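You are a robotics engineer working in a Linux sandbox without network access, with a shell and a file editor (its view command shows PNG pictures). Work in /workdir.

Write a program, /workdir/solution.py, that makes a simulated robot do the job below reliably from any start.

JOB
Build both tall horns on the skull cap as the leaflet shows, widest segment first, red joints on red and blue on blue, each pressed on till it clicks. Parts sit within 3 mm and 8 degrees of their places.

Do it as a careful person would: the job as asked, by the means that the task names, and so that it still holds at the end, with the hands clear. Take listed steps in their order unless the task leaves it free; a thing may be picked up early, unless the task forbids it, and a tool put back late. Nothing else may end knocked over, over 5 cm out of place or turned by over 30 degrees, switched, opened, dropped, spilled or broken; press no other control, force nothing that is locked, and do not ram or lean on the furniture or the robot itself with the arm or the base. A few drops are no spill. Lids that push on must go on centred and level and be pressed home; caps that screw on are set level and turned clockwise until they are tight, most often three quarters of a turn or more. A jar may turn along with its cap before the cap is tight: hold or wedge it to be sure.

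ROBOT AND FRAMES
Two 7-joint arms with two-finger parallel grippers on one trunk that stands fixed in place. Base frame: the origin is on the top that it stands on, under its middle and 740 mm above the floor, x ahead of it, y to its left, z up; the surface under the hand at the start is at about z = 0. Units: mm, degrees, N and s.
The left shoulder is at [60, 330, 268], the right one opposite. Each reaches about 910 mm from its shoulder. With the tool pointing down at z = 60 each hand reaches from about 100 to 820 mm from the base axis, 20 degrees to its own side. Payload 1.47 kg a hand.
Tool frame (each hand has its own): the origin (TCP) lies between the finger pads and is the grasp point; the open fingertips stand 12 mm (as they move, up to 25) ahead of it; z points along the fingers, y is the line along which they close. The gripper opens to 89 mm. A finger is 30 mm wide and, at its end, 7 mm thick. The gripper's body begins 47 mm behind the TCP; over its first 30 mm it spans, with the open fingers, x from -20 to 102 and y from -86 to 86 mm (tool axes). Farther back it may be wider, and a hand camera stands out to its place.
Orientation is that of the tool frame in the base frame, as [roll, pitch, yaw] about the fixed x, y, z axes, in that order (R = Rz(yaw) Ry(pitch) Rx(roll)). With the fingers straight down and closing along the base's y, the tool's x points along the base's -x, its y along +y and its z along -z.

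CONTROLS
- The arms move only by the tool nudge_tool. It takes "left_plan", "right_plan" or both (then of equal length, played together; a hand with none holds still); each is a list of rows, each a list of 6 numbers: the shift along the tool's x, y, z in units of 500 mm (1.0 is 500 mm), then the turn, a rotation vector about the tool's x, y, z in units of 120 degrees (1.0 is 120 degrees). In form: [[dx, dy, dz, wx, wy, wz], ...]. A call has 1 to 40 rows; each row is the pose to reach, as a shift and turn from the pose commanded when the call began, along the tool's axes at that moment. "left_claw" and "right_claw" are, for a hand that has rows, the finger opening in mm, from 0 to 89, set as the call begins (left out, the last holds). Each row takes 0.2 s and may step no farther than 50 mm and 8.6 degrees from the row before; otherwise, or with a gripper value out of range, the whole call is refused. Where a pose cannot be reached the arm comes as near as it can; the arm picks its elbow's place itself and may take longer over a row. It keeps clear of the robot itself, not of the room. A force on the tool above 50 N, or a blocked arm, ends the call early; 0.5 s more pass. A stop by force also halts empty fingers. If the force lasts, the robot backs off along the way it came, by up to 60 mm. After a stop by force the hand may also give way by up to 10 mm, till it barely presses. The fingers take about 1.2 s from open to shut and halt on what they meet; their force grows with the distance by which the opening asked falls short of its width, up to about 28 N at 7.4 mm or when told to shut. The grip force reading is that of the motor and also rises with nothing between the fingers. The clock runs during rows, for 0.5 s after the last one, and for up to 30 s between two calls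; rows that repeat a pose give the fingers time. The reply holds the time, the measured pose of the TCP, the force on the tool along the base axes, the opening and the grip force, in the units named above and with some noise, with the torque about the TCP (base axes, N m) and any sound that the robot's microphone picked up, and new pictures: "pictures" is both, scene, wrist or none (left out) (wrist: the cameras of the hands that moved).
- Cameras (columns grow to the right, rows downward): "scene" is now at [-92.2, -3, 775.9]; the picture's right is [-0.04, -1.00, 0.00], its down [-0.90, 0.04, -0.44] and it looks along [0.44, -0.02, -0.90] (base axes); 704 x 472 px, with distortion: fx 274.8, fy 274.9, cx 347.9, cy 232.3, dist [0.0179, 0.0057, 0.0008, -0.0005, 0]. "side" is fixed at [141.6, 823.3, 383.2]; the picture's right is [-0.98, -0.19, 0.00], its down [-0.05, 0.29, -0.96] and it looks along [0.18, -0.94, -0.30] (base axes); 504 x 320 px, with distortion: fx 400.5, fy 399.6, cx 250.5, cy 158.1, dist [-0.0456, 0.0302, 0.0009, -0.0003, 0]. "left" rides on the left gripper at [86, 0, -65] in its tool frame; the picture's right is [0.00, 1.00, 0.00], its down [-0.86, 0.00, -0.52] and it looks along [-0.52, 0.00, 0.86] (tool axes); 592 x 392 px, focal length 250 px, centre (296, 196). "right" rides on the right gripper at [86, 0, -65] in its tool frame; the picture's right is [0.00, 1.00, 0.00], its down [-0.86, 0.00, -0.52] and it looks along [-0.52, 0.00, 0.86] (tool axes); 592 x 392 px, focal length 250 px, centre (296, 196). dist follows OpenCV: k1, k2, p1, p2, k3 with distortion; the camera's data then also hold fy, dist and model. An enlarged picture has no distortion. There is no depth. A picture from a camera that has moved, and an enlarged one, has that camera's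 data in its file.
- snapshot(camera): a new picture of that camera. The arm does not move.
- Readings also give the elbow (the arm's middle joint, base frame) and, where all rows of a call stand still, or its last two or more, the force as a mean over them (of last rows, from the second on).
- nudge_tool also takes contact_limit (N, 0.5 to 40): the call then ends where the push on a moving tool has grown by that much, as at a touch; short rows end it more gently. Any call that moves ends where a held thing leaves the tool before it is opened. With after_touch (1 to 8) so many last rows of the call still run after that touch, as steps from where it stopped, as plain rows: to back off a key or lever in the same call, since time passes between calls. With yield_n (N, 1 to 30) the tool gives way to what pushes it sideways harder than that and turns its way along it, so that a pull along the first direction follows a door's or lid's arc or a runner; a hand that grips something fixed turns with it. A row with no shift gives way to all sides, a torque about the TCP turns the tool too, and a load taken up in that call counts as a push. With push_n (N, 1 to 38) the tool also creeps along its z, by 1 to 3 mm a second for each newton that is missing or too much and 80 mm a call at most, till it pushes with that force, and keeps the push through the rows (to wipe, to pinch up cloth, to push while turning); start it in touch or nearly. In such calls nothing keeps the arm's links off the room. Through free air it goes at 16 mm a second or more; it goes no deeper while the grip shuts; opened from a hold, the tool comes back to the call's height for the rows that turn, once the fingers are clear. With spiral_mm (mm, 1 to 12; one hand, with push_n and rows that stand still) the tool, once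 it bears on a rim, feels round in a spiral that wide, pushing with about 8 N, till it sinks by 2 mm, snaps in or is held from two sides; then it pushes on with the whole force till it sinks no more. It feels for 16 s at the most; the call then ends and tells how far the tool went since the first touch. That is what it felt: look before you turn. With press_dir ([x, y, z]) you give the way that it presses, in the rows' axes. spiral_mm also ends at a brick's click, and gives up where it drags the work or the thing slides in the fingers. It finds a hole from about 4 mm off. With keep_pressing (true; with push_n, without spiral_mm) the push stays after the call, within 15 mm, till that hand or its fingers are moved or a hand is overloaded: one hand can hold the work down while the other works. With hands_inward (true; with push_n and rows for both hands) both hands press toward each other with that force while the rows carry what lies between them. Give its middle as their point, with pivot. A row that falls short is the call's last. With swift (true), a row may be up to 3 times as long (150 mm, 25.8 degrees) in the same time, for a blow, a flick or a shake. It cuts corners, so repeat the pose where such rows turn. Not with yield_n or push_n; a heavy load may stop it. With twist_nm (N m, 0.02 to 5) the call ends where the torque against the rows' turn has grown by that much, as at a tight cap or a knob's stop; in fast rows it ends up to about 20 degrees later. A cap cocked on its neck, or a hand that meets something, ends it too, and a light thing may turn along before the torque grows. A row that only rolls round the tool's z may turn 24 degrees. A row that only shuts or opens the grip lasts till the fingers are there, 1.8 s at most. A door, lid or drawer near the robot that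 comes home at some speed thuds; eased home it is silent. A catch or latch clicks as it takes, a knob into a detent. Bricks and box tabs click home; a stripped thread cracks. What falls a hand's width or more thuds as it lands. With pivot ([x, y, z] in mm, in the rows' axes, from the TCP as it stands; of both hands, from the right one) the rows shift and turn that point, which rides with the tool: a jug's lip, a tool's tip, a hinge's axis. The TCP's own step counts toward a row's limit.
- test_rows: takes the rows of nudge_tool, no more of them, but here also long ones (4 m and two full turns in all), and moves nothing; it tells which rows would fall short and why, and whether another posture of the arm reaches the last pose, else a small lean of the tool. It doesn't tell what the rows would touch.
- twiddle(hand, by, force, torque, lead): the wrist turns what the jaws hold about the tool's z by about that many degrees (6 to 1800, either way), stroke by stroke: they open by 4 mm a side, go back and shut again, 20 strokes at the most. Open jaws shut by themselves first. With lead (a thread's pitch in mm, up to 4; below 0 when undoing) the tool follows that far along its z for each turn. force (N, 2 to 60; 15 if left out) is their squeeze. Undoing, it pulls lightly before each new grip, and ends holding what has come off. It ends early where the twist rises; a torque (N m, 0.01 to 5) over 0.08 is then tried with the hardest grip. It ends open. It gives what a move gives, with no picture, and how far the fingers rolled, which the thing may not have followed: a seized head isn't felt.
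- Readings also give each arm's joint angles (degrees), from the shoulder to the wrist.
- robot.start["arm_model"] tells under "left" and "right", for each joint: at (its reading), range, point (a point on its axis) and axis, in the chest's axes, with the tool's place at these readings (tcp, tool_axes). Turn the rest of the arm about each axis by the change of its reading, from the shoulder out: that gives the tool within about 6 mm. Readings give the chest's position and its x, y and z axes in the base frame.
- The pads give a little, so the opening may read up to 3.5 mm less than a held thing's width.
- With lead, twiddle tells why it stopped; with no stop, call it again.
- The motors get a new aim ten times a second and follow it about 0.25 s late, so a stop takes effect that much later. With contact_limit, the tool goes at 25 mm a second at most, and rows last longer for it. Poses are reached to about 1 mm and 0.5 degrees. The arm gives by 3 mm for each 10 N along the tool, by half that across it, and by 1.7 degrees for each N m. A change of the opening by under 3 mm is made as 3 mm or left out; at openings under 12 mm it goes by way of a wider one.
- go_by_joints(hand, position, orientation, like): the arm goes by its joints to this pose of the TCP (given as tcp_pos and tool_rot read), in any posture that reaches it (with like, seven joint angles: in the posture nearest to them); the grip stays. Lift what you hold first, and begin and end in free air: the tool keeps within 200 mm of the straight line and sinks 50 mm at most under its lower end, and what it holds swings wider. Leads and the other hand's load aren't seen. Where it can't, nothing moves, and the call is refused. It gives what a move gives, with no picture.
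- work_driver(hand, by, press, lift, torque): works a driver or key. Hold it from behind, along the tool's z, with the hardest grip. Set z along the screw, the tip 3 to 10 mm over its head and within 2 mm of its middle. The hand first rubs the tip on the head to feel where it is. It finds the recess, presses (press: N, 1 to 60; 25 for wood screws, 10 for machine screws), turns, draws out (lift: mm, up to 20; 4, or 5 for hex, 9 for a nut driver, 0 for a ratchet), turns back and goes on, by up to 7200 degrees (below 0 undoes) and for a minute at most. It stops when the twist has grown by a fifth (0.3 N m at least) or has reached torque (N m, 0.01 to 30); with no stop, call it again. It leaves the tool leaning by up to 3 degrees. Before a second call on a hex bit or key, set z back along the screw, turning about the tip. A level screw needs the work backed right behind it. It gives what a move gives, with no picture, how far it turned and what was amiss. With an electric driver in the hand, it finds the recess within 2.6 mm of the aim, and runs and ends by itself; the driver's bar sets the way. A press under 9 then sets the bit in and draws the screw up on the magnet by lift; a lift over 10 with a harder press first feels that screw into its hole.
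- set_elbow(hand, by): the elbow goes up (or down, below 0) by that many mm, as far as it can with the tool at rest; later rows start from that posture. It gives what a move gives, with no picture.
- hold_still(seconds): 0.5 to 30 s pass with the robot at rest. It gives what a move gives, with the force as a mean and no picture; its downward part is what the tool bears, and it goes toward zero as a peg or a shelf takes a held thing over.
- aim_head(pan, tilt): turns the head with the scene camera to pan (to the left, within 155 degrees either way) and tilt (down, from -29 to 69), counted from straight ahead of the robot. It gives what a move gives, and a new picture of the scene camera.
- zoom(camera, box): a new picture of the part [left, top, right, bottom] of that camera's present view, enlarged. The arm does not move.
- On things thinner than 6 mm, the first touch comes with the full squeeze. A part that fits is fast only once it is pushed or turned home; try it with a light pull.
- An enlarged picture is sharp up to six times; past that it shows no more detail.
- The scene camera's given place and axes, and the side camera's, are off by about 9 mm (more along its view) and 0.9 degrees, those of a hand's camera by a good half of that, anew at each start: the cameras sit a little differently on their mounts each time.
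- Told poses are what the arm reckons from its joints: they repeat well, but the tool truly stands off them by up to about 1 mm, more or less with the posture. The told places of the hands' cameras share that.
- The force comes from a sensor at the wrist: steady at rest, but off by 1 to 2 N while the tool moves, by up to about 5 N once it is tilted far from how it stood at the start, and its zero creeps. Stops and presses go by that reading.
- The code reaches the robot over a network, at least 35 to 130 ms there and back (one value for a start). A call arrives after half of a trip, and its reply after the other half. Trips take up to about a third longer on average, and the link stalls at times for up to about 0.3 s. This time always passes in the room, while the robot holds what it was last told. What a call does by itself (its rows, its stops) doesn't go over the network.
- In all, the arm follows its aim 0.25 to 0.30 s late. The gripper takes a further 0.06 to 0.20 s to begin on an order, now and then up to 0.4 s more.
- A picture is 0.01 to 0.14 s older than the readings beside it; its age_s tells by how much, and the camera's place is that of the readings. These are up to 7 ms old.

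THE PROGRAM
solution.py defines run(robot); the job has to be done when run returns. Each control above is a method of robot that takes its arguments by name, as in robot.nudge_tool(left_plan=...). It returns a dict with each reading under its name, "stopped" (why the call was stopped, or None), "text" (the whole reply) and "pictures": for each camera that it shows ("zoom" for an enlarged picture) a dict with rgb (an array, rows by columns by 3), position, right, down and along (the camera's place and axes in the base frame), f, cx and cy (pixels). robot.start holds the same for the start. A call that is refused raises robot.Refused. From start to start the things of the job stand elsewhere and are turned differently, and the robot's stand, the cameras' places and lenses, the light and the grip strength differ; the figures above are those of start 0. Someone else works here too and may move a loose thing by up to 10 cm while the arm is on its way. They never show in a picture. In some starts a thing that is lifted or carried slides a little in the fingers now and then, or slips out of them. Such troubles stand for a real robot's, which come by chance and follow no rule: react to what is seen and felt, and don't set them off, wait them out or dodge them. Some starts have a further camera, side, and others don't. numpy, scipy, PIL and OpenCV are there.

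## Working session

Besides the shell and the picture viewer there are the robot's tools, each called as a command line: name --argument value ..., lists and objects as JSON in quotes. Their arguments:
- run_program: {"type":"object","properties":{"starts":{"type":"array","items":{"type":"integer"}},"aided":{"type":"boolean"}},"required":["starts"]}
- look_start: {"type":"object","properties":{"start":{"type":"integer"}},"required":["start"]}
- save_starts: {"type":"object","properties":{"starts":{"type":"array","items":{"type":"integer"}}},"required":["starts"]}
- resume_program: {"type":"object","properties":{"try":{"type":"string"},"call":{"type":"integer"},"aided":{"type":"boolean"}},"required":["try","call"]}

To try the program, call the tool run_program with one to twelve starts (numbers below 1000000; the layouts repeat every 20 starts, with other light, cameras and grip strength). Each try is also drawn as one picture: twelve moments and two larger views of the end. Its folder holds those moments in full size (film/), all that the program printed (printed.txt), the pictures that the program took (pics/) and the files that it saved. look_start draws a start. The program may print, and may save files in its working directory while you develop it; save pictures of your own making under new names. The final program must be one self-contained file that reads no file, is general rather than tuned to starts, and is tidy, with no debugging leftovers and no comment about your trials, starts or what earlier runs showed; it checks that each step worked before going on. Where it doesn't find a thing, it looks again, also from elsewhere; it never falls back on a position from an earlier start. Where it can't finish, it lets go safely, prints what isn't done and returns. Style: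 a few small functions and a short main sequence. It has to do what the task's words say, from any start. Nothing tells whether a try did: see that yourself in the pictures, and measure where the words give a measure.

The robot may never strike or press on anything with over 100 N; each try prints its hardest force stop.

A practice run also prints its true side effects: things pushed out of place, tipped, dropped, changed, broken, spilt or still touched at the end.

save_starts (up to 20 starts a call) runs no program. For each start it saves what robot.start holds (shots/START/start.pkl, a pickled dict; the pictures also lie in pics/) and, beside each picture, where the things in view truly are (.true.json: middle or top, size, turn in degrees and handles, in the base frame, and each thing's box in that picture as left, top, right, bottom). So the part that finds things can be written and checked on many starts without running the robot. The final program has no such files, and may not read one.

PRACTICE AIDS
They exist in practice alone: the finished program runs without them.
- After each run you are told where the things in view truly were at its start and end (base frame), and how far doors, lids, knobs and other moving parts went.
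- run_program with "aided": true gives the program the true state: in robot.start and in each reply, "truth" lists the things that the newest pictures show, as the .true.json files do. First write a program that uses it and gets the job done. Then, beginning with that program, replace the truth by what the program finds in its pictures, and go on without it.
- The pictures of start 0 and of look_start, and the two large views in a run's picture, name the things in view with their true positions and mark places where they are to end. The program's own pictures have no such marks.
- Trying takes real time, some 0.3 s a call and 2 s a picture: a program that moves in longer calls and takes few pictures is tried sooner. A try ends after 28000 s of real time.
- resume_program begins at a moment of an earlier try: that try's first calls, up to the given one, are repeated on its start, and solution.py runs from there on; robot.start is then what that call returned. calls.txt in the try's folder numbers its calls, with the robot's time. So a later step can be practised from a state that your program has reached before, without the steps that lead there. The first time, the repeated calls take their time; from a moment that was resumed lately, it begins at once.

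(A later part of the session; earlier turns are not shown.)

run_program --starts '[2,107,108,109,110,111,112,113]' --aided true

```text
start 2: the program ran to its end; ended at 895 s after 634 calls; force stops 0; side effects: none; picture: runs/054_start2/film.png
truly, at the start (base frame, mm): red-jointed horn segment middle [365.0, 230.0, 27.0], turned -81.0 degrees; red-jointed horn segment middle [274.0, 281.0, 27.0], turned -62.0 degrees; red-jointed horn segment middle [194.0, 164.0, 27.0], turned -71.0 degrees; red-jointed horn segment middle [363.0, 320.0, 26.0], turned -109.0 degrees; red-jointed horn segment middle [195.0, 254.0, 26.0], turned -104.0 degrees; red-jointed horn segment middle [361.0, 144.0, 26.0], turned -64.0 degrees; red-jointed horn tip middle [283.0, 183.0, 36.0], turned -125.0 degrees; blue-jointed horn segment middle [275.0, -300.0, 27.0], turned -67.0 degrees; blue-jointed horn segment middle [361.0, -161.0, 27.0], turned -69.0 degrees; blue-jointed horn segment middle [361.0, -339.0, 27.0], turned -92.0 degrees; blue-jointed horn segment middle [278.0, -210.0, 26.0], turned -104.0 degrees; blue-jointed horn segment middle [366.0, -255.0, 26.0], turned -105.0 degrees; blue-jointed horn segment middle [194.0, -274.0, 26.0], turned -107.0 degrees; blue-jointed horn tip middle [200.0, -181.0, 36.0], turned -94.0 degrees; tall horn leaflet middle [552.0, -1.0, 133.0], turned -91.0 degrees; skull cap middle [260.0, -10.0, 37.0], turned -90.0 degrees
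truly, at the end (base frame, mm): red-jointed horn segment middle [262.0, 36.0, 73.0], turned -90.0 degrees; red-jointed horn segment middle [262.0, 39.0, 100.0], turned -88.0 degrees; red-jointed horn segment middle [265.0, 47.0, 127.0], turned -91.0 degrees; red-jointed horn segment middle [269.0, 57.0, 153.0], turned -91.0 degrees; red-jointed horn segment middle [275.0, 70.0, 180.0], turned -90.0 degrees; red-jointed horn segment middle [282.0, 81.0, 207.0], turned -90.0 degrees; red-jointed horn tip middle [293.0, 88.0, 244.0], turned -90.0 degrees; blue-jointed horn segment middle [261.0, -56.0, 73.0], turned -91.0 degrees; blue-jointed horn segment middle [262.0, -60.0, 100.0], turned -93.0 degrees; blue-jointed horn segment middle [265.0, -67.0, 127.0], turned -92.0 degrees; blue-jointed horn segment middle [269.0, -78.0, 153.0], turned -90.0 degrees; blue-jointed horn segment middle [274.0, -91.0, 180.0], turned -90.0 degrees; blue-jointed horn segment middle [281.0, -101.0, 207.0], turned -89.0 degrees; blue-jointed horn tip middle [292.0, -109.0, 244.0], turned -91.0 degrees; bath lid middle [296.0, 500.0, 42.0], turned -90.0 degrees
Both horns are built; every part has clicked.
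calls 634 clock 895.2

start 107: the program ran to its end; ended at 957 s after 683 calls; force stops 0; side effects: none; picture: runs/054_start107/film.png
truly, at the start (base frame, mm): red-jointed horn segment middle [415.0, 130.0, 27.0], turned -81.0 degrees; red-jointed horn segment middle [324.0, 181.0, 27.0], turned -62.0 degrees; red-jointed horn segment middle [244.0, 64.0, 27.0], turned -71.0 degrees; red-jointed horn segment middle [413.0, 220.0, 26.0], turned -109.0 degrees; red-jointed horn segment middle [245.0, 154.0, 26.0], turned -104.0 degrees; red-jointed horn segment middle [411.0, 44.0, 26.0], turned -64.0 degrees; red-jointed horn tip middle [333.0, 83.0, 36.0], turned -125.0 degrees; blue-jointed horn segment middle [325.0, -400.0, 27.0], turned -67.0 degrees; blue-jointed horn segment middle [411.0, -261.0, 27.0], turned -69.0 degrees; blue-jointed horn segment middle [411.0, -439.0, 27.0], turned -92.0 degrees; blue-jointed horn segment middle [328.0, -310.0, 26.0], turned -104.0 degrees; blue-jointed horn segment middle [416.0, -355.0, 26.0], turned -105.0 degrees; blue-jointed horn segment middle [244.0, -374.0, 26.0], turned -107.0 degrees; blue-jointed horn tip middle [250.0, -281.0, 36.0], turned -94.0 degrees; skull cap middle [310.0, -110.0, 37.0], turned -90.0 degrees; tall horn leaflet middle [606.0, -103.0, 133.0], turned -93.0 degrees
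truly, at the end (base frame, mm): red-jointed horn segment middle [312.0, -64.0, 73.0], turned -89.0 degrees; red-jointed horn segment middle [313.0, -61.0, 100.0], turned -87.0 degrees; red-jointed horn segment middle [315.0, -53.0, 127.0], turned -91.0 degrees; red-jointed horn segment middle [320.0, -42.0, 153.0], turned -90.0 degrees; red-jointed horn segment middle [325.0, -30.0, 180.0], turned -90.0 degrees; red-jointed horn segment middle [332.0, -19.0, 207.0], turned -89.0 degrees; red-jointed horn tip middle [343.0, -12.0, 244.0], turned -90.0 degrees; blue-jointed horn segment middle [312.0, -156.0, 73.0], turned -91.0 degrees; blue-jointed horn segment middle [313.0, -160.0, 100.0], turned -91.0 degrees; blue-jointed horn segment middle [315.0, -167.0, 127.0], turned -91.0 degrees; blue-jointed horn segment middle [320.0, -178.0, 153.0], turned -90.0 degrees; blue-jointed horn segment middle [325.0, -190.0, 180.0], turned -90.0 degrees; blue-jointed horn segment middle [333.0, -201.0, 207.0], turned -90.0 degrees; blue-jointed horn tip middle [343.0, -208.0, 244.0], turned -91.0 degrees; bath lid middle [346.0, 400.0, 42.0], turned -90.0 degrees; white pellet cup middle [235.0, 410.0, 39.0], turned -90.0 degrees
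red segment 1: it slipped out of the fingers; beginning anew
Both horns are built; every part has clicked.
calls 683 clock 957.4

start 108: the program ran to its end; ended at 942 s after 625 calls; force stops 0; side effects: none; picture: runs/054_start108/film.png
truly, at the start (base frame, mm): red-jointed horn segment middle [415.0, 180.0, 27.0], turned -81.0 degrees; red-jointed horn segment middle [324.0, 231.0, 27.0], turned -62.0 degrees; red-jointed horn segment middle [244.0, 114.0, 27.0], turned -71.0 degrees; red-jointed horn segment middle [413.0, 269.0, 26.0], turned -109.0 degrees; red-jointed horn segment middle [245.0, 204.0, 26.0], turned -104.0 degrees; red-jointed horn segment middle [411.0, 94.0, 26.0], turned -64.0 degrees; red-jointed horn tip middle [333.0, 133.0, 36.0], turned -125.0 degrees; blue-jointed horn segment middle [325.0, -350.0, 27.0], turned -68.0 degrees; blue-jointed horn segment middle [411.0, -211.0, 27.0], turned -69.0 degrees; blue-jointed horn segment middle [411.0, -389.0, 27.0], turned -92.0 degrees; blue-jointed horn segment middle [328.0, -260.0, 26.0], turned -104.0 degrees; blue-jointed horn segment middle [416.0, -305.0, 26.0], turned -106.0 degrees; blue-jointed horn segment middle [243.0, -324.0, 26.0], turned -107.0 degrees; blue-jointed horn tip middle [250.0, -231.0, 36.0], turned -94.0 degrees; skull cap middle [310.0, -60.0, 37.0], turned -90.0 degrees; tall horn board middle [330.0, -60.0, 5.0], turned -90.0 degrees
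truly, at the end (base frame, mm): red-jointed horn segment middle [312.0, -14.0, 73.0], turned -90.0 degrees; red-jointed horn segment middle [313.0, -11.0, 100.0], turned -88.0 degrees; red-jointed horn segment middle [315.0, -3.0, 127.0], turned -90.0 degrees; red-jointed horn segment middle [319.0, 8.0, 153.0], turned -90.0 degrees; red-jointed horn segment middle [325.0, 20.0, 180.0], turned -90.0 degrees; red-jointed horn segment middle [332.0, 31.0, 207.0], turned -89.0 degrees; red-jointed horn tip middle [343.0, 38.0, 244.0], turned -89.0 degrees; blue-jointed horn segment middle [312.0, -106.0, 73.0], turned -91.0 degrees; blue-jointed horn segment middle [313.0, -110.0, 100.0], turned -91.0 degrees; blue-jointed horn segment middle [315.0, -117.0, 127.0], turned -92.0 degrees; blue-jointed horn segment middle [319.0, -128.0, 153.0], turned -91.0 degrees; blue-jointed horn segment middle [325.0, -140.0, 180.0], turned -90.0 degrees; blue-jointed horn segment middle [332.0, -151.0, 207.0], turned -89.0 degrees; blue-jointed horn tip middle [342.0, -158.0, 244.0], turned -90.0 degrees; bath lid middle [346.0, 450.0, 42.0], turned -90.0 degrees; white pellet cup middle [235.0, 460.0, 39.0], turned -90.0 degrees
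Both horns are built; every part has clicked.
calls 625 clock 942.2

start 109: the program ran to its end; ended at 1055 s after 715 calls; force stops 0; side effects: none; picture: runs/054_start109/film.png
truly, at the start (base frame, mm): red-jointed horn segment middle [365.0, 230.0, 27.0], turned -81.0 degrees; red-jointed horn segment middle [274.0, 281.0, 27.0], turned -62.0 degrees; red-jointed horn segment middle [194.0, 164.0, 27.0], turned -71.0 degrees; red-jointed horn segment middle [363.0, 320.0, 26.0], turned -109.0 degrees; red-jointed horn segment middle [195.0, 254.0, 26.0], turned -104.0 degrees; red-jointed horn segment middle [361.0, 144.0, 26.0], turned -64.0 degrees; red-jointed horn tip middle [283.0, 183.0, 36.0], turned -125.0 degrees; blue-jointed horn segment middle [275.0, -300.0, 27.0], turned -67.0 degrees; blue-jointed horn segment middle [361.0, -161.0, 27.0], turned -69.0 degrees; blue-jointed horn segment middle [361.0, -339.0, 27.0], turned -92.0 degrees; blue-jointed horn segment middle [278.0, -210.0, 26.0], turned -104.0 degrees; blue-jointed horn segment middle [366.0, -255.0, 26.0], turned -105.0 degrees; blue-jointed horn segment middle [194.0, -274.0, 26.0], turned -107.0 degrees; blue-jointed horn tip middle [200.0, -181.0, 36.0], turned -94.0 degrees; skull cap middle [260.0, -10.0, 37.0], turned -90.0 degrees; tall horn leaflet middle [543.0, 51.0, 133.0], turned -86.0 degrees
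truly, at the end (base frame, mm): red-jointed horn segment middle [261.0, 36.0, 73.0], turned -89.0 degrees; red-jointed horn segment middle [262.0, 39.0, 100.0], turned -88.0 degrees; red-jointed horn segment middle [265.0, 47.0, 127.0], turned -90.0 degrees; red-jointed horn segment middle [269.0, 58.0, 153.0], turned -90.0 degrees; red-jointed horn segment middle [275.0, 70.0, 180.0], turned -90.0 degrees; red-jointed horn segment middle [282.0, 81.0, 207.0], turned -89.0 degrees; red-jointed horn tip middle [292.0, 88.0, 244.0], turned -88.0 degrees; blue-jointed horn segment middle [261.0, -56.0, 73.0], turned -92.0 degrees; blue-jointed horn segment middle [262.0, -60.0, 100.0], turned -90.0 degrees; blue-jointed horn segment middle [265.0, -67.0, 127.0], turned -90.0 degrees; blue-jointed horn segment middle [269.0, -78.0, 153.0], turned -90.0 degrees; blue-jointed horn segment middle [275.0, -90.0, 180.0], turned -90.0 degrees; blue-jointed horn segment middle [282.0, -101.0, 207.0], turned -89.0 degrees; blue-jointed horn tip middle [293.0, -108.0, 244.0], turned -90.0 degrees; bath lid middle [296.0, 500.0, 42.0], turned -90.0 degrees
red segment 4: it slipped out of the fingers; beginning anew
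Both horns are built; every part has clicked.
calls 715 clock 1054.8

start 110: the program ran to its end; ended at 858 s after 621 calls; force stops 0; side effects: none; picture: runs/054_start110/film.png
truly, at the start (base frame, mm): red-jointed horn segment middle [365.0, 230.0, 27.0], turned -81.0 degrees; red-jointed horn segment middle [274.0, 281.0, 27.0], turned -62.0 degrees; red-jointed horn segment middle [194.0, 164.0, 27.0], turned -71.0 degrees; red-jointed horn segment middle [363.0, 319.0, 26.0], turned -109.0 degrees; red-jointed horn segment middle [195.0, 254.0, 26.0], turned -104.0 degrees; red-jointed horn segment middle [361.0, 144.0, 26.0], turned -64.0 degrees; red-jointed horn tip middle [283.0, 183.0, 36.0], turned -125.0 degrees; blue-jointed horn segment middle [275.0, -300.0, 27.0], turned -68.0 degrees; blue-jointed horn segment middle [361.0, -161.0, 27.0], turned -69.0 degrees; blue-jointed horn segment middle [361.0, -339.0, 27.0], turned -92.0 degrees; blue-jointed horn segment middle [278.0, -210.0, 26.0], turned -104.0 degrees; blue-jointed horn segment middle [366.0, -255.0, 26.0], turned -106.0 degrees; blue-jointed horn segment middle [193.0, -274.0, 26.0], turned -107.0 degrees; blue-jointed horn tip middle [200.0, -181.0, 36.0], turned -94.0 degrees; tall horn leaflet middle [536.0, -78.0, 133.0], turned -89.0 degrees; skull cap middle [260.0, -10.0, 37.0], turned -90.0 degrees
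truly, at the end (base frame, mm): red-jointed horn segment middle [262.0, 36.0, 73.0], turned -90.0 degrees; red-jointed horn segment middle [262.0, 39.0, 100.0], turned -90.0 degrees; red-jointed horn segment middle [265.0, 47.0, 127.0], turned -90.0 degrees; red-jointed horn segment middle [269.0, 57.0, 153.0], turned -90.0 degrees; red-jointed horn segment middle [275.0, 70.0, 180.0], turned -90.0 degrees; red-jointed horn segment middle [282.0, 80.0, 207.0], turned -90.0 degrees; red-jointed horn tip middle [293.0, 88.0, 244.0], turned -90.0 degrees; blue-jointed horn segment middle [261.0, -56.0, 73.0], turned -91.0 degrees; blue-jointed horn segment middle [262.0, -60.0, 100.0], turned -92.0 degrees; blue-jointed horn segment middle [265.0, -67.0, 127.0], turned -91.0 degrees; blue-jointed horn segment middle [269.0, -78.0, 153.0], turned -91.0 degrees; blue-jointed horn segment middle [275.0, -91.0, 180.0], turned -90.0 degrees; blue-jointed horn segment middle [282.0, -101.0, 207.0], turned -88.0 degrees; blue-jointed horn tip middle [292.0, -108.0, 244.0], turned -92.0 degrees; bath lid middle [296.0, 500.0, 42.0], turned -90.0 degrees
Both horns are built; every part has clicked.
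calls 621 clock 857.5

start 111: the program ran to its end; ended at 1013 s after 675 calls; force stops 0; side effects: none; picture: runs/054_start111/film.png
truly, at the start (base frame, mm): red-jointed horn segment middle [365.0, 230.0, 27.0], turned -81.0 degrees; red-jointed horn segment middle [274.0, 281.0, 27.0], turned -62.0 degrees; red-jointed horn segment middle [194.0, 164.0, 27.0], turned -71.0 degrees; red-jointed horn segment middle [363.0, 320.0, 26.0], turned -109.0 degrees; red-jointed horn segment middle [195.0, 254.0, 26.0], turned -104.0 degrees; red-jointed horn segment middle [361.0, 144.0, 26.0], turned -64.0 degrees; red-jointed horn tip middle [283.0, 183.0, 36.0], turned -125.0 degrees; blue-jointed horn segment middle [275.0, -300.0, 27.0], turned -67.0 degrees; blue-jointed horn segment middle [361.0, -161.0, 27.0], turned -69.0 degrees; blue-jointed horn segment middle [361.0, -339.0, 27.0], turned -92.0 degrees; blue-jointed horn segment middle [278.0, -210.0, 26.0], turned -104.0 degrees; blue-jointed horn segment middle [366.0, -255.0, 26.0], turned -105.0 degrees; blue-jointed horn segment middle [194.0, -274.0, 26.0], turned -107.0 degrees; blue-jointed horn tip middle [200.0, -181.0, 36.0], turned -94.0 degrees; tall horn leaflet middle [528.0, -86.0, 133.0], turned -90.0 degrees; skull cap middle [260.0, -10.0, 37.0], turned -90.0 degrees
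truly, at the end (base frame, mm): red-jointed horn segment middle [261.0, 35.0, 73.0], turned -90.0 degrees; red-jointed horn segment middle [262.0, 39.0, 100.0], turned -89.0 degrees; red-jointed horn segment middle [265.0, 46.0, 127.0], turned -90.0 degrees; red-jointed horn segment middle [269.0, 57.0, 153.0], turned -90.0 degrees; red-jointed horn segment middle [275.0, 69.0, 180.0], turned -91.0 degrees; red-jointed horn segment middle [282.0, 80.0, 207.0], turned -89.0 degrees; red-jointed horn tip middle [292.0, 87.0, 244.0], turned -90.0 degrees; blue-jointed horn segment middle [261.0, -57.0, 73.0], turned -91.0 degrees; blue-jointed horn segment middle [262.0, -60.0, 100.0], turned -91.0 degrees; blue-jointed horn segment middle [265.0, -68.0, 127.0], turned -91.0 degrees; blue-jointed horn segment middle [269.0, -79.0, 153.0], turned -91.0 degrees; blue-jointed horn segment middle [274.0, -91.0, 180.0], turned -90.0 degrees; blue-jointed horn segment middle [281.0, -102.0, 207.0], turned -89.0 degrees; blue-jointed horn tip middle [292.0, -109.0, 244.0], turned -91.0 degrees; bath lid middle [296.0, 500.0, 42.0], turned -90.0 degrees
red tip: no hand has room to take it; beginning anew
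red tip: no hand has room to take it; beginning anew
red tip: no hand has room to take it; beginning anew
Both horns are built; every part has clicked.
calls 675 clock 1012.7

start 112: the program ran to its end; ended at 1465 s after 908 calls; force stops 0; side effects: none; picture: runs/054_start112/film.png
truly, at the start (base frame, mm): red-jointed horn segment middle [365.0, 230.0, 27.0], turned -81.0 degrees; red-jointed horn segment middle [274.0, 281.0, 27.0], turned -62.0 degrees; red-jointed horn segment middle [194.0, 164.0, 27.0], turned -71.0 degrees; red-jointed horn segment middle [363.0, 320.0, 26.0], turned -109.0 degrees; red-jointed horn segment middle [195.0, 254.0, 26.0], turned -104.0 degrees; red-jointed horn segment middle [361.0, 144.0, 26.0], turned -64.0 degrees; red-jointed horn tip middle [283.0, 183.0, 36.0], turned -125.0 degrees; blue-jointed horn segment middle [275.0, -300.0, 27.0], turned -67.0 degrees; blue-jointed horn segment middle [361.0, -161.0, 27.0], turned -69.0 degrees; blue-jointed horn segment middle [361.0, -339.0, 27.0], turned -92.0 degrees; blue-jointed horn segment middle [278.0, -210.0, 26.0], turned -104.0 degrees; blue-jointed horn segment middle [366.0, -255.0, 26.0], turned -105.0 degrees; blue-jointed horn segment middle [194.0, -274.0, 26.0], turned -107.0 degrees; blue-jointed horn tip middle [200.0, -181.0, 36.0], turned -94.0 degrees; tall horn leaflet middle [536.0, 8.0, 133.0], turned -87.0 degrees; skull cap middle [260.0, -10.0, 37.0], turned -90.0 degrees
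truly, at the end (base frame, mm): red-jointed horn segment middle [261.0, 36.0, 73.0], turned -93.0 degrees; red-jointed horn segment middle [262.0, 39.0, 100.0], turned -94.0 degrees; red-jointed horn segment middle [265.0, 47.0, 127.0], turned -90.0 degrees; red-jointed horn segment middle [270.0, 57.0, 153.0], turned -90.0 degrees; red-jointed horn segment middle [275.0, 70.0, 180.0], turned -93.0 degrees; red-jointed horn segment middle [283.0, 80.0, 207.0], turned -90.0 degrees; red-jointed horn tip middle [293.0, 87.0, 244.0], turned -90.0 degrees; blue-jointed horn segment middle [261.0, -56.0, 73.0], turned -91.0 degrees; blue-jointed horn segment middle [262.0, -60.0, 100.0], turned -91.0 degrees; blue-jointed horn segment middle [265.0, -67.0, 127.0], turned -90.0 degrees; blue-jointed horn segment middle [269.0, -78.0, 153.0], turned -91.0 degrees; blue-jointed horn segment middle [274.0, -90.0, 180.0], turned -92.0 degrees; blue-jointed horn segment middle [281.0, -101.0, 207.0], turned -91.0 degrees; blue-jointed horn tip middle [173.0, -340.0, 11.0], turned 32.0 degrees; bath lid middle [296.0, 500.0, 42.0], turned -90.0 degrees
red segment 4: it slipped out of the fingers; beginning anew
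blue tip: it slipped out of the fingers; beginning anew
blue tip: it slipped out of the fingers; beginning anew
blue tip: no hand has room to take it; beginning anew
blue tip: no hand has room to take it; beginning anew
blue tip: no hand has room to take it; beginning anew
blue tip: no hand has room to take it; beginning anew
blue tip: no hand has room to take it; beginning anew
blue tip: no hand has room to take it; beginning anew
blue tip: no hand has room to take it; beginning anew
blue tip: no hand has room to take it; beginning anew
Stopped at the blue tip: it could not be brought to its place. Not done: blue tip.
calls 904 clock 1465.2

start 113: the program ran to its end; ended at 915 s after 610 calls; force stops 0; side effects: none; picture: runs/054_start113/film.png
truly, at the start (base frame, mm): red-jointed horn segment middle [365.0, 230.0, 27.0], turned -81.0 degrees; red-jointed horn segment middle [274.0, 281.0, 27.0], turned -62.0 degrees; red-jointed horn segment middle [194.0, 164.0, 27.0], turned -71.0 degrees; red-jointed horn segment middle [363.0, 320.0, 26.0], turned -109.0 degrees; red-jointed horn segment middle [195.0, 254.0, 26.0], turned -104.0 degrees; red-jointed horn segment middle [361.0, 144.0, 26.0], turned -64.0 degrees; red-jointed horn tip middle [283.0, 183.0, 36.0], turned -125.0 degrees; blue-jointed horn segment middle [275.0, -300.0, 27.0], turned -67.0 degrees; blue-jointed horn segment middle [361.0, -161.0, 27.0], turned -69.0 degrees; blue-jointed horn segment middle [361.0, -339.0, 27.0], turned -92.0 degrees; blue-jointed horn segment middle [278.0, -210.0, 26.0], turned -104.0 degrees; blue-jointed horn segment middle [366.0, -255.0, 26.0], turned -105.0 degrees; blue-jointed horn segment middle [194.0, -274.0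, 26.0], turned -107.0 degrees; blue-jointed horn tip middle [200.0, -181.0, 36.0], turned -94.0 degrees; tall horn leaflet middle [531.0, -46.0, 133.0], turned -89.0 degrees; skull cap middle [260.0, -10.0, 37.0], turned -90.0 degrees
truly, at the end (base frame, mm): red-jointed horn segment middle [261.0, 36.0, 73.0], turned -89.0 degrees; red-jointed horn segment middle [262.0, 39.0, 100.0], turned -88.0 degrees; red-jointed horn segment middle [265.0, 46.0, 127.0], turned -90.0 degrees; red-jointed horn segment middle [269.0, 57.0, 153.0], turned -90.0 degrees; red-jointed horn segment middle [275.0, 70.0, 180.0], turned -89.0 degrees; red-jointed horn segment middle [282.0, 81.0, 207.0], turned -90.0 degrees; red-jointed horn tip middle [292.0, 88.0, 244.0], turned -90.0 degrees; blue-jointed horn segment middle [261.0, -57.0, 73.0], turned -90.0 degrees; blue-jointed horn segment middle [262.0, -60.0, 100.0], turned -92.0 degrees; blue-jointed horn segment middle [265.0, -67.0, 127.0], turned -90.0 degrees; blue-jointed horn segment middle [269.0, -78.0, 153.0], turned -91.0 degrees; blue-jointed horn segment middle [274.0, -91.0, 180.0], turned -90.0 degrees; blue-jointed horn segment middle [282.0, -102.0, 207.0], turned -89.0 degrees; blue-jointed horn tip middle [292.0, -109.0, 244.0], turned -91.0 degrees; bath lid middle [296.0, 500.0, 42.0], turned -90.0 degrees
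Both horns are built; every part has clicked.
calls 610 clock 914.5
```

```bash
cd /workdir && wc -l src/*.py dev/*.py && cat src/a_head.py src/b_arm.py
```

```text
   101 src/a_head.py
   311 src/b_arm.py
   212 src/c_vision.py
   287 src/d_site.py
   285 src/e_task.py
    24 dev/boot.py
   118 dev/bundle.py
    20 dev/e1.py
    24 dev/e2.py
    31 dev/e3.py
   106 dev/e4.py
     5 dev/ed.py
    15 dev/ev.py
     9 dev/geo.py
    50 dev/kin.py
    53 dev/lib.py
     9 dev/load.py
    53 dev/log.py
    10 dev/m1.py
    35 dev/m2.py
    37 dev/m3.py
    13 dev/mkset.py
    25 dev/mock.py
    22 dev/mock2.py
    58 dev/model.py
     9 dev/mont.py
    29 dev/mv.py
   118 dev/plan.py
    18 dev/r1.py
    21 dev/r2.py
     8 dev/rest.py
    31 dev/resume.py
    39 dev/t1.py
    10 dev/t2.py
     8 dev/t3.py
    18 dev/t4.py
    18 dev/t5.py
    23 dev/t6.py
    28 dev/t7.py
    28 dev/t8.py
    11 dev/t9.py
    30 dev/vis.py
    25 dev/x.py
  2385 total
"""Builds both tall horns on the skull cap, level by level.

The head camera finds the parts roughly; a hand camera then measures each part, its place in the
fingers and the peg it goes on by fitting the part's outline. Poses are 4 x 4 matrices; mm, degrees, N.
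"""
from collections import Counter, namedtuple
from contextlib import suppress
from itertools import product, starmap

import cv2
import numpy as np
from numpy.lib.stride_tricks import sliding_window_view
from numpy.linalg import inv, norm
from scipy.optimize import least_squares
from scipy.signal import argrelmin
from scipy.spatial.transform import Rotation

RED, OCHRE, BLUE = -1, 0, 1     # red and blue are also the signs by which the horns are mirrored
TINTS = {RED: (1, -1.5, 0.5), OCHRE: (0, 1, -1), BLUE: (-0.5, -0.5, 1)}      # weights of log R, G, B
NAMES = {RED: "red", BLUE: "blue"}
TIP = 6                     # the level above the six segments
RISE = 27.0                 # height of a segment's body
JOINT_HEIGHT = 46.0         # of the cap's joints over the board
JOINT_SPACING = 92.0
CHAMFER = 1.25              # of a peg's top
FINGERTIPS = 24.0           # ahead of the TCP
UP = np.array([0.0, 0.0, 1.0])


class Trouble(Exception):
    """A step did not work out."""


class NoRoom(Trouble):
    """The hand cannot get there."""


# ---------------------------------------------------------------- geometry

def frame(shift=(0, 0, 0), turn=(0, 0, 0)):
    pose = np.eye(4)
    pose[:3, :3] = Rotation.from_rotvec(turn, degrees=True).as_matrix()
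    pose[:3, 3] = shift
    return pose


def upright(point, yaw):
    return frame(point, (0, 0, yaw))


def pointing_down(point, yaw, pitch=0, roll=0):
    """A tool pose; the hand's camera looks toward the yaw."""
    return upright(point, yaw) @ frame(turn=(0, 180 + pitch, 0)) @ frame(turn=(roll, 0, 0))


def raised(pose, height):
    return frame(height * UP) @ pose


def backed(tool, distance):
    return tool @ frame(-distance * UP)


def place(pose):
    return pose[:3, 3]


def turn_of(pose):
    return Rotation.from_matrix(pose[:3, :3]).as_rotvec(degrees=True)


def yaw_of(pose):
    return np.degrees(np.arctan2(pose[1, 0], pose[0, 0]))


def tilt_of(pose):
    """How far a thing is tilted, and toward which azimuth of its own."""
    x, y, z = pose[2, :3]
    return np.degrees(np.arctan2([np.hypot(x, y), -y], [z, -x]))


def apart(pose, other):
    return norm(place(pose) - place(other))


def carry(pose, points):
    return points @ pose[:3, :3].T + place(pose)


def unit(v):
    return v / norm(v, axis=-1, keepdims=True)


def swapped(matrices):
    return np.swapaxes(matrices, -1, -2)


def distances(a, b):
    return np.sqrt(np.abs((a * a).sum(-1)[..., None] + (b * b).sum(-1)[..., None, :] - 2 * a @ swapped(b)))


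# ---------------------------------------------------------------- the arms and the room

UPPER_ARM, FOREARM, WRIST = np.array([[52.5, 0, 293], [-77.5, 0, 342.5], [-76, 0, 246.8]])
FLANGE = np.diag([-1.0, -1.0, 1.0])
LOWEST = np.array([-125, -65, -125, 15, -75, 15, -168])         # the wrist is never flipped
HIGHEST = np.array([125, 100, 125, 176, 75, 118, 168])
PARKS = np.array([(0, -30, 0, 110, 0, 100, -90), (-6, -42, 10, 105, 0, 117, -90), (100, 10, -104, 88, 10, 95, -90)], float)
# Balls that enclose an arm: link, origin (shoulder, elbow, wrist), x, y (inboard), z, radius.
ARM_BALLS = [
    (0, 0, 0, 0, -230, 60), (0, 0, 0, 0, -160, 52), (0, 0, 0, 0, -80, 54), (0, 0, 0, 0, 0, 58), (0, 0, 0, -30, -20, 60),
    (1, 0, 0, 75, 0, 58), (1, 0, 0, 75, 70, 56), (1, 0, 0, 65, 130, 56), (1, 0, 0, 0, 150, 52),
    (2, 0, 0, 0, 210, 52), (2, 1, -20, 0, -30, 54), (2, 1, 0, 0, 0, 54),
    (3, 1, 0, -72, 0, 54), (3, 1, -40, -72, 45, 52), (3, 1, -75, -65, 95, 52), (3, 1, -77, 0, 130, 48), (3, 1, -77, 0, 200, 46),
    (4, 2, 0, 0, -85, 48), (4, 2, 0, -45, -70, 46), (4, 2, 0, -50, 0, 48), (4, 2, 0, 0, 0, 48),
    (5, 2, -76, 0, 0, 46), (5, 2, -76, 0, 60, 44), (5, 2, -76, 0, 115, 48)]
SHOULDER_BALLS, WRIST_BALLS = slice(9), slice(17, None)


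def hand_balls(opening):
    """Balls that enclose the gripper, its camera and its load: x, y, z, radius in the tool frame."""
    half = opening / 2
    tip = np.sqrt(55 ** 2 - (half - 9) ** 2) - 30
    finger = [(-8, 3, -6, 7), (8, 3, -6, 7), (0, 6, -22, 14), (0, 12, -42, 17), (0, 22, -68, 21)]
    body = [(0, 0, -115, 44), (-35, 0, -115, 28), (0, 22, -75, 30), (0, -22, -75, 30),
            (86, 0, -65, 20), (55, 0, -88, 16), (0, 0, 6, 22)]
    return np.array(body + [(x, side * (half + y), tip + z, r) for side in (1, -1) for x, y, z, r in finger])


def about(axis, angles):
    angles = np.asarray(angles)
    i, j = (axis + 1) % 3, (axis + 2) % 3
    turns = np.zeros(angles.shape + (3, 3))
    turns[..., axis, axis] = 1
    turns[..., i, i] = turns[..., j, j] = np.cos(angles)
    turns[..., j, i], turns[..., i, j] = np.sin(angles), -np.sin(angles)
    return turns


def triad(a, b):
    normal = unit(np.cross(a, b))
    return np.stack([a, normal, np.cross(a, normal)], -1)


class Arm:
    """Kinematics of one arm; the left one mirrors the right one."""

    def __init__(self, side):
        self.inboard = 1 if side == "right" else -1
        self.shoulder = np.array([60, -330.0 * self.inboard, 268])
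        self.signs = np.resize([self.inboard, 1], 7)

    def forward(self, q):
        """The links' turns, the shoulder, elbow and wrist, and the tool's place and turn."""
        links = [np.eye(3)]
        for i, angle in enumerate(np.moveaxis(np.radians(q * self.signs), -1, 0)):
            links.append(links[-1] @ about(1 if i % 2 else 2, angle))
        elbow = self.shoulder + links[3] @ UPPER_ARM
        wrist = elbow + links[4] @ FOREARM
        return links[1:], (self.shoulder, elbow, wrist), wrist + links[6] @ WRIST, links[7] @ FLANGE

    def balls(self, q, opening):
        links, origins, point, turn = self.forward(q)
        hand = hand_balls(opening)
        centres = np.stack([origins[o] + links[k] @ [x, y * self.inboard, z] for k, o, x, y, z, _ in ARM_BALLS], -2)
        centres = np.concatenate([centres, point[..., None, :] + hand[:, :3] @ swapped(turn)], -2)
        return centres, np.r_[[ball[5] for ball in ARM_BALLS], hand[:, 3]]

    @np.errstate(invalid="ignore")
    def postures(self, pose):
        """Joint angles that reach the pose, for a sweep of the last joint."""
        q7 = np.radians(np.arange(LOWEST[6], HIGHEST[6], 3))
        link6 = pose[:3, :3] @ FLANGE @ about(2, -q7)
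        reach = place(pose) - link6 @ WRIST - self.shoulder
        a, b = norm(UPPER_ARM), norm(FOREARM)
        q4 = (np.arccos(((reach ** 2).sum(1) - a * a - b * b) / (2 * a * b))
              + np.arcsin(UPPER_ARM[0] / a) - np.arcsin(FOREARM[0] / b))
        bend, reach, axis6 = about(1, q4), unit(reach), link6[:, :, 1]
        span = unit(UPPER_ARM + bend @ FOREARM)
        across = np.cross(axis6, reach)
        share = ((span * bend[:, :, 2]).sum(1) / norm(across, axis=1))[:, None]
        found = []
        for wrist in (1, -1):
            axis5 = unit(np.cross(across, axis6)) * share + wrist * unit(across) * np.sqrt(1 - share ** 2)
            link3 = triad(reach, axis5) @ swapped(triad(span, bend[:, :, 2]))
            rest = swapped(link3 @ bend) @ link6
            q5, q6 = np.arctan2(-rest[:, 0, 1], rest[:, 1, 1]), np.arctan2(-rest[:, 2, 0], rest[:, 2, 2])
            for s in (1, -1):
                found.append(np.c_[np.arctan2(s * link3[:, 1, 2], s * link3[:, 0, 2]), s * np.arccos(link3[:, 2, 2]),
                                   np.arctan2(s * link3[:, 2, 1], -s * link3[:, 2, 0]), q4, q5, q6, q7])
        q = np.degrees(np.concatenate(found)) * self.signs
        return q[((q >= LOWEST) & (q <= HIGHEST)).all(1)]


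def gap(balls, others):
    return (distances(balls[0], others[0]) - balls[1][:, None] - others[1]).min((-1, -2))


class Room:
    """The space the arms keep to: between the walls, under the shelf, before the leaning leaflet and off
    the things, which are upright cylinders (x, y, radius, top)."""

    def __init__(self):
        self.right, self.left, self.far = -465.0, 465.0, 420.0
        self.things = {"unseen": (520, 0, 380, 150), "unseen left": (330, 420, 200, 150), "unseen right": (330, -420, 200, 150)}

    def widen(self, y, margin):
        self.right, self.left = min(self.right, np.min(y - margin)), max(self.left, np.max(y + margin))

    def near(self, point, reach=28):
        """The names of the things that stand at a point."""
        return [name for name, thing in self.things.items() if norm(thing[:2] - point[:2]) < reach]

    def space_at(self, point):
        return min(norm(thing[:2] - point[:2]) - thing[2] for name, thing in self.things.items() if name != "part")

    def make_do(self):
        """Gives up some of the margin round the loose parts, which a finger may brush without harm."""
        self.things.update({name: np.subtract(thing, (0, 0, 10, 10)) for name, thing in self.things.items() if name[0] == "loose"})

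    def clearance(self, balls, other_arm, ignore=(), slack=-10):
        centres, r = balls
        x, y, z = np.moveaxis(centres, -1, 0)
        walls = np.minimum(y - self.right, self.left - y) + 12
        leaflet = np.maximum((self.far + z / 2 - x) / 1.12, np.minimum(z - 275, self.far + 225 - x)) + 8
        head_post = np.hypot(y, x + 0.14 * z) - 55
        table = z + np.repeat([np.inf, -8, 16], [6, len(ARM_BALLS) - 6, len(r) - len(ARM_BALLS)])
        shelf = 820 - z - 0.3 * np.maximum(x - 300, 0)
        free = np.min([walls, leaflet, head_post, table, shelf], 0)
        things = np.array([thing for name, thing in self.things.items() if name not in ignore])
        if len(things):
            beside = np.maximum(distances(centres[..., :2], things[:, :2]) - things[:, 2], 0)
            free = np.minimum(free, np.hypot(beside, np.maximum(z[..., None] - things[:, 3], 0)).min(-1) + slack)
        own = gap(*[(centres[..., part, :], r[part]) for part in (WRIST_BALLS, SHOULDER_BALLS)]) + 10
        return np.min([(free - r).min(-1), own, gap(balls, other_arm) - 28], 0)


def awkwardness(q, clearance):
    return 30 * np.exp((26 - clearance.clip(-20, 40)) / 6) + np.abs(q[:, 4])


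class Hand:
    """One arm with its gripper and camera."""

    def __init__(self, robot, side, room):
        self.robot, self.side, self.room, self.arm = robot, side, room, Arm(side)
        self.other = None
        self.reply = robot.start
        self.mount = frame((86, 0, -65), (0, -31.2, 0)) @ frame(turn=(0, 0, 90))
        self.random = np.random.default_rng(0)
        self.grip = None            # the held part's pose in the tool frame
        self.snapped = False
        centres, r = self.balls()
        room.widen(centres[:, 1], r - 25)

    def read(self, name):
        return np.array(self.reply[f"{self.side}_{name}"], float)

    @property
    def pose(self):
        return frame(self.read("tcp_pos"), Rotation.from_euler("xyz", self.read("tool_rot"), degrees=True).as_rotvec(degrees=True))

    def balls(self, q=None):
        return self.arm.balls(self.read("joint angles") if q is None else q, self.read("width").clip(40, 89))

    def heed(self, reply):
        """Takes in the reply to a move; tells whether the move ran to its end."""
        self.reply = reply
        self.snapped |= "snap" in reply["text"]
        if self.grip is not None and ("left the tool" in reply["text"] or self.read("width") < 5):
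            self.grip = None
            raise Trouble("it slipped out of the fingers")
        return not reply["stopped"]

    def nudge(self, change, claw=None, step=40, rest=1, **options):
        """Moves straight by a change of pose, given in the tool frame; tells whether it ran to its end."""
        count = int(np.ceil(max(norm(place(change)) / step, norm(turn_of(change)) / 6, 1)))
        shares = np.minimum(np.arange(1, count + rest + 1) / count, 1)
        options[self.side + "_plan"] = np.outer(shares, np.r_[place(change) / 500, turn_of(change) / 120]).tolist()
        if claw is not None:
            options[self.side + "_claw"] = float(min(claw, 89))
        return self.heed(self.robot.nudge_tool(**options))

    def shift(self, by, **options):
        return self.nudge(frame(self.pose[:3, :3].T @ by), **options)

    def go(self, pose, **options):
        """Moves straight to a pose; tells whether it got there."""
        done = self.nudge(inv(self.pose) @ pose, **options)
        return done and apart(self.pose, pose) < 3

    def open_to(self, width):
        if abs(self.read("width") - width) > 2:
            self.nudge(np.eye(4), claw=width, rest=4)

    def touch(self, pose, force):
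        """Moves gently toward a pose; tells whether it met something on the way."""
        return not self.nudge(inv(self.pose) @ pose, step=2, contact_limit=force)

    def press(self, lowest, most, rest_force, stroke=3):
        """Presses down, in one stroke and then in small steps that give way sideways, till it snaps,
        sinks to a pose or bears the given force."""
        aim, step = place(self.pose), -stroke * UP
        for _ in range(32):
            aim = aim + step if self.shift(step, step=norm(step) / 1.9, rest=2) else place(self.pose)
            force = self.read("wrist_force") - rest_force
            if self.snapped or force[2] > most or self.pose[2, 3] < lowest[2, 3]:
                break
            step = np.r_[0.2 * force[:2], -np.clip(0.3 * (most + 2 - force[2]), 0.8, 3 if force[2] < 5 else 1.8)]
        self.shift(place(self.pose) - aim, step=4)

    def stations(self, poses, opening, other_arm):
        """Postures at the first pose, and the least clearance on going on straight to what stands at the last."""
        ignore = self.room.near(carry(poses[-1], FINGERTIPS * UP))
        first = q = self.arm.postures(poses[0])
        if not len(first):
            return first, np.zeros(0)
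        clearance = self.room.clearance(self.arm.balls(q, opening), other_arm)
        for pose in poses[1:]:
            options = self.arm.postures(pose)
            if not len(options):
                return options, np.zeros(0)
            before, q = q, options[distances(q, options).argmin(1)]
            clearance = np.minimum(clearance, self.room.clearance(self.arm.balls(q, opening), other_arm, ignore, 10))
            clearance[np.abs(q - before).max(1) > 45] = -99
        return first, clearance

    def rate(self, chains, wanted):
        """Cost and least clearance of joint moves along chains of postures; a tight start only has to be left."""
        start, end = chains[:, :-1], chains[:, 1:]
        length = norm((end - start) * [1, 1, 1, 1, 0.7, 0.7, 0.4], axis=-1)
        share = np.linspace(0, 1, int(np.clip(length.max() / 6, 8, 24)))[:, None, None, None]
        q = start + (end - start) * share
        clearance = self.room.clearance(self.balls(q), self.other.balls())
        covered = np.cumsum(length, 1) - length * (1 - share[..., 0])
        clearance += np.maximum(wanted - clearance[0, 0, 0] - 0.3 * covered, 0)
        tool = self.arm.forward(q)[2]
        z, astray = tool[..., 2], norm(tool - tool[0] - (tool[-1] - tool[0]) * share, axis=-1)
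        lowest = np.maximum(z[[0, -1]].min(0) - 55, np.minimum(z[0, :, :1], z[-1, :, -1:]).clip(max=110) - 35)
        clearance = np.min([clearance, 165 - astray, z - lowest], 0)
        least, tight = clearance.min((0, 2)), (np.maximum(22 - clearance, 0) ** 2).mean(0)
        return (length * (0.5 + tight / 30)).sum(1) + 10 * np.maximum(wanted - least, 0) ** 1.5, least

    def plan(self, goals, costs, fewest):
        """A clear chain of postures to one of the goals, with as few stops as will do."""
        here = self.read("joint angles")
        wanted = np.clip(self.room.clearance(self.balls(goals), self.other.balls()).max() - 2, 4, 16)
        best = np.inf, None, None
        for stops in range(fewest, 4):
            goal = self.random.integers(len(goals), size=150) if stops else np.arange(len(goals))
            chains = here + (goals[goal, None] - here) * np.linspace(0, 1, stops + 2)[:, None]
            kept = 0
            for spread in (30, 25, 20, 14, 10, 7, 4) if stops else (0,):
                inner = chains[kept:, 1:-1]
                inner += self.random.normal(0, spread, inner.shape) * (self.random.random(inner.shape) < 0.7)
                inner[:] = inner.clip(LOWEST + 6, HIGHEST - 6)
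                cost, least = self.rate(chains, wanted)
                cost += costs[goal] + 40 * stops
                order = np.argsort(cost)[:8]
                if cost[order[0]] < best[0]:
                    best = cost[order[0]], chains[order[0], 1:], least[order[0]]
                order, kept = np.resize(order, 64), 8
                chains, goal = chains[order], goal[order]
            if best[2] >= wanted:
                break
        return best[1] if best[2] >= wanted - 8 else None

    def reach(self, goals, costs):
        for fewest in (0, 0, 1, 2, 2):
            chain = self.plan(goals, costs, fewest)
            if chain is not None and all(self.take_posture(q) for q in chain):
                return
        raise NoRoom(f"the {self.side} arm finds no clear way")

    def take_posture(self, q):
        _, _, point, turn = self.arm.forward(q)
        try:
            reply = self.robot.go_by_joints(
                hand=self.side, position=point.tolist(), like=q.tolist(),
                orientation=Rotation.from_matrix(turn).as_euler("xyz", degrees=True).tolist())
        except self.robot.Refused:
            return False
        return self.heed(reply) and np.abs(self.balls()[0] - self.balls(q)[0]).max() < 35

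    def travel(self, poses, opening):
        """Goes to the first pose in a posture from which the others can be reached in a straight line."""
        q, clearance = self.stations(poses, opening, self.other.balls())
        if clearance.max(initial=0) < 3:
            raise NoRoom(f"the {self.side} hand has no room there")
        costs = awkwardness(q, clearance)
        order = np.argsort(costs + 0.2 * np.abs(q - self.read("joint angles")).max(1))[:16]
        self.reach(q[order], costs[order])
        self.go(poses[0], rest=3)

    def look(self, point, half, tool=None):
        """An enlarged picture of a point's surroundings."""
        camera = (self.pose if tool is None else tool) @ self.mount
        x, y, z = carry(inv(camera), point)
        corners = np.array([x - 1.5 * half, y - half, x + 1.5 * half, y + half]) * 250 / z + [296, 196, 296, 196]
        box = corners.clip([0, 0, 60, 40], [532, 352, 592, 392]).astype(int).tolist()
        return Picture(self.robot.zoom(camera=self.side, box=box)["pictures"]["zoom"], camera)

    def park(self, which=0):
        """Goes to a resting posture; where the other arm bars the way, that one goes first."""
        if np.abs(self.read("joint angles") - PARKS[which]).max() > 10:
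            try:
                self.reach(PARKS[[which]], np.zeros(1))
            except NoRoom:
                self.other.reach(PARKS[[0]], np.zeros(1))
                self.reach(PARKS[[which]], np.zeros(1))
```

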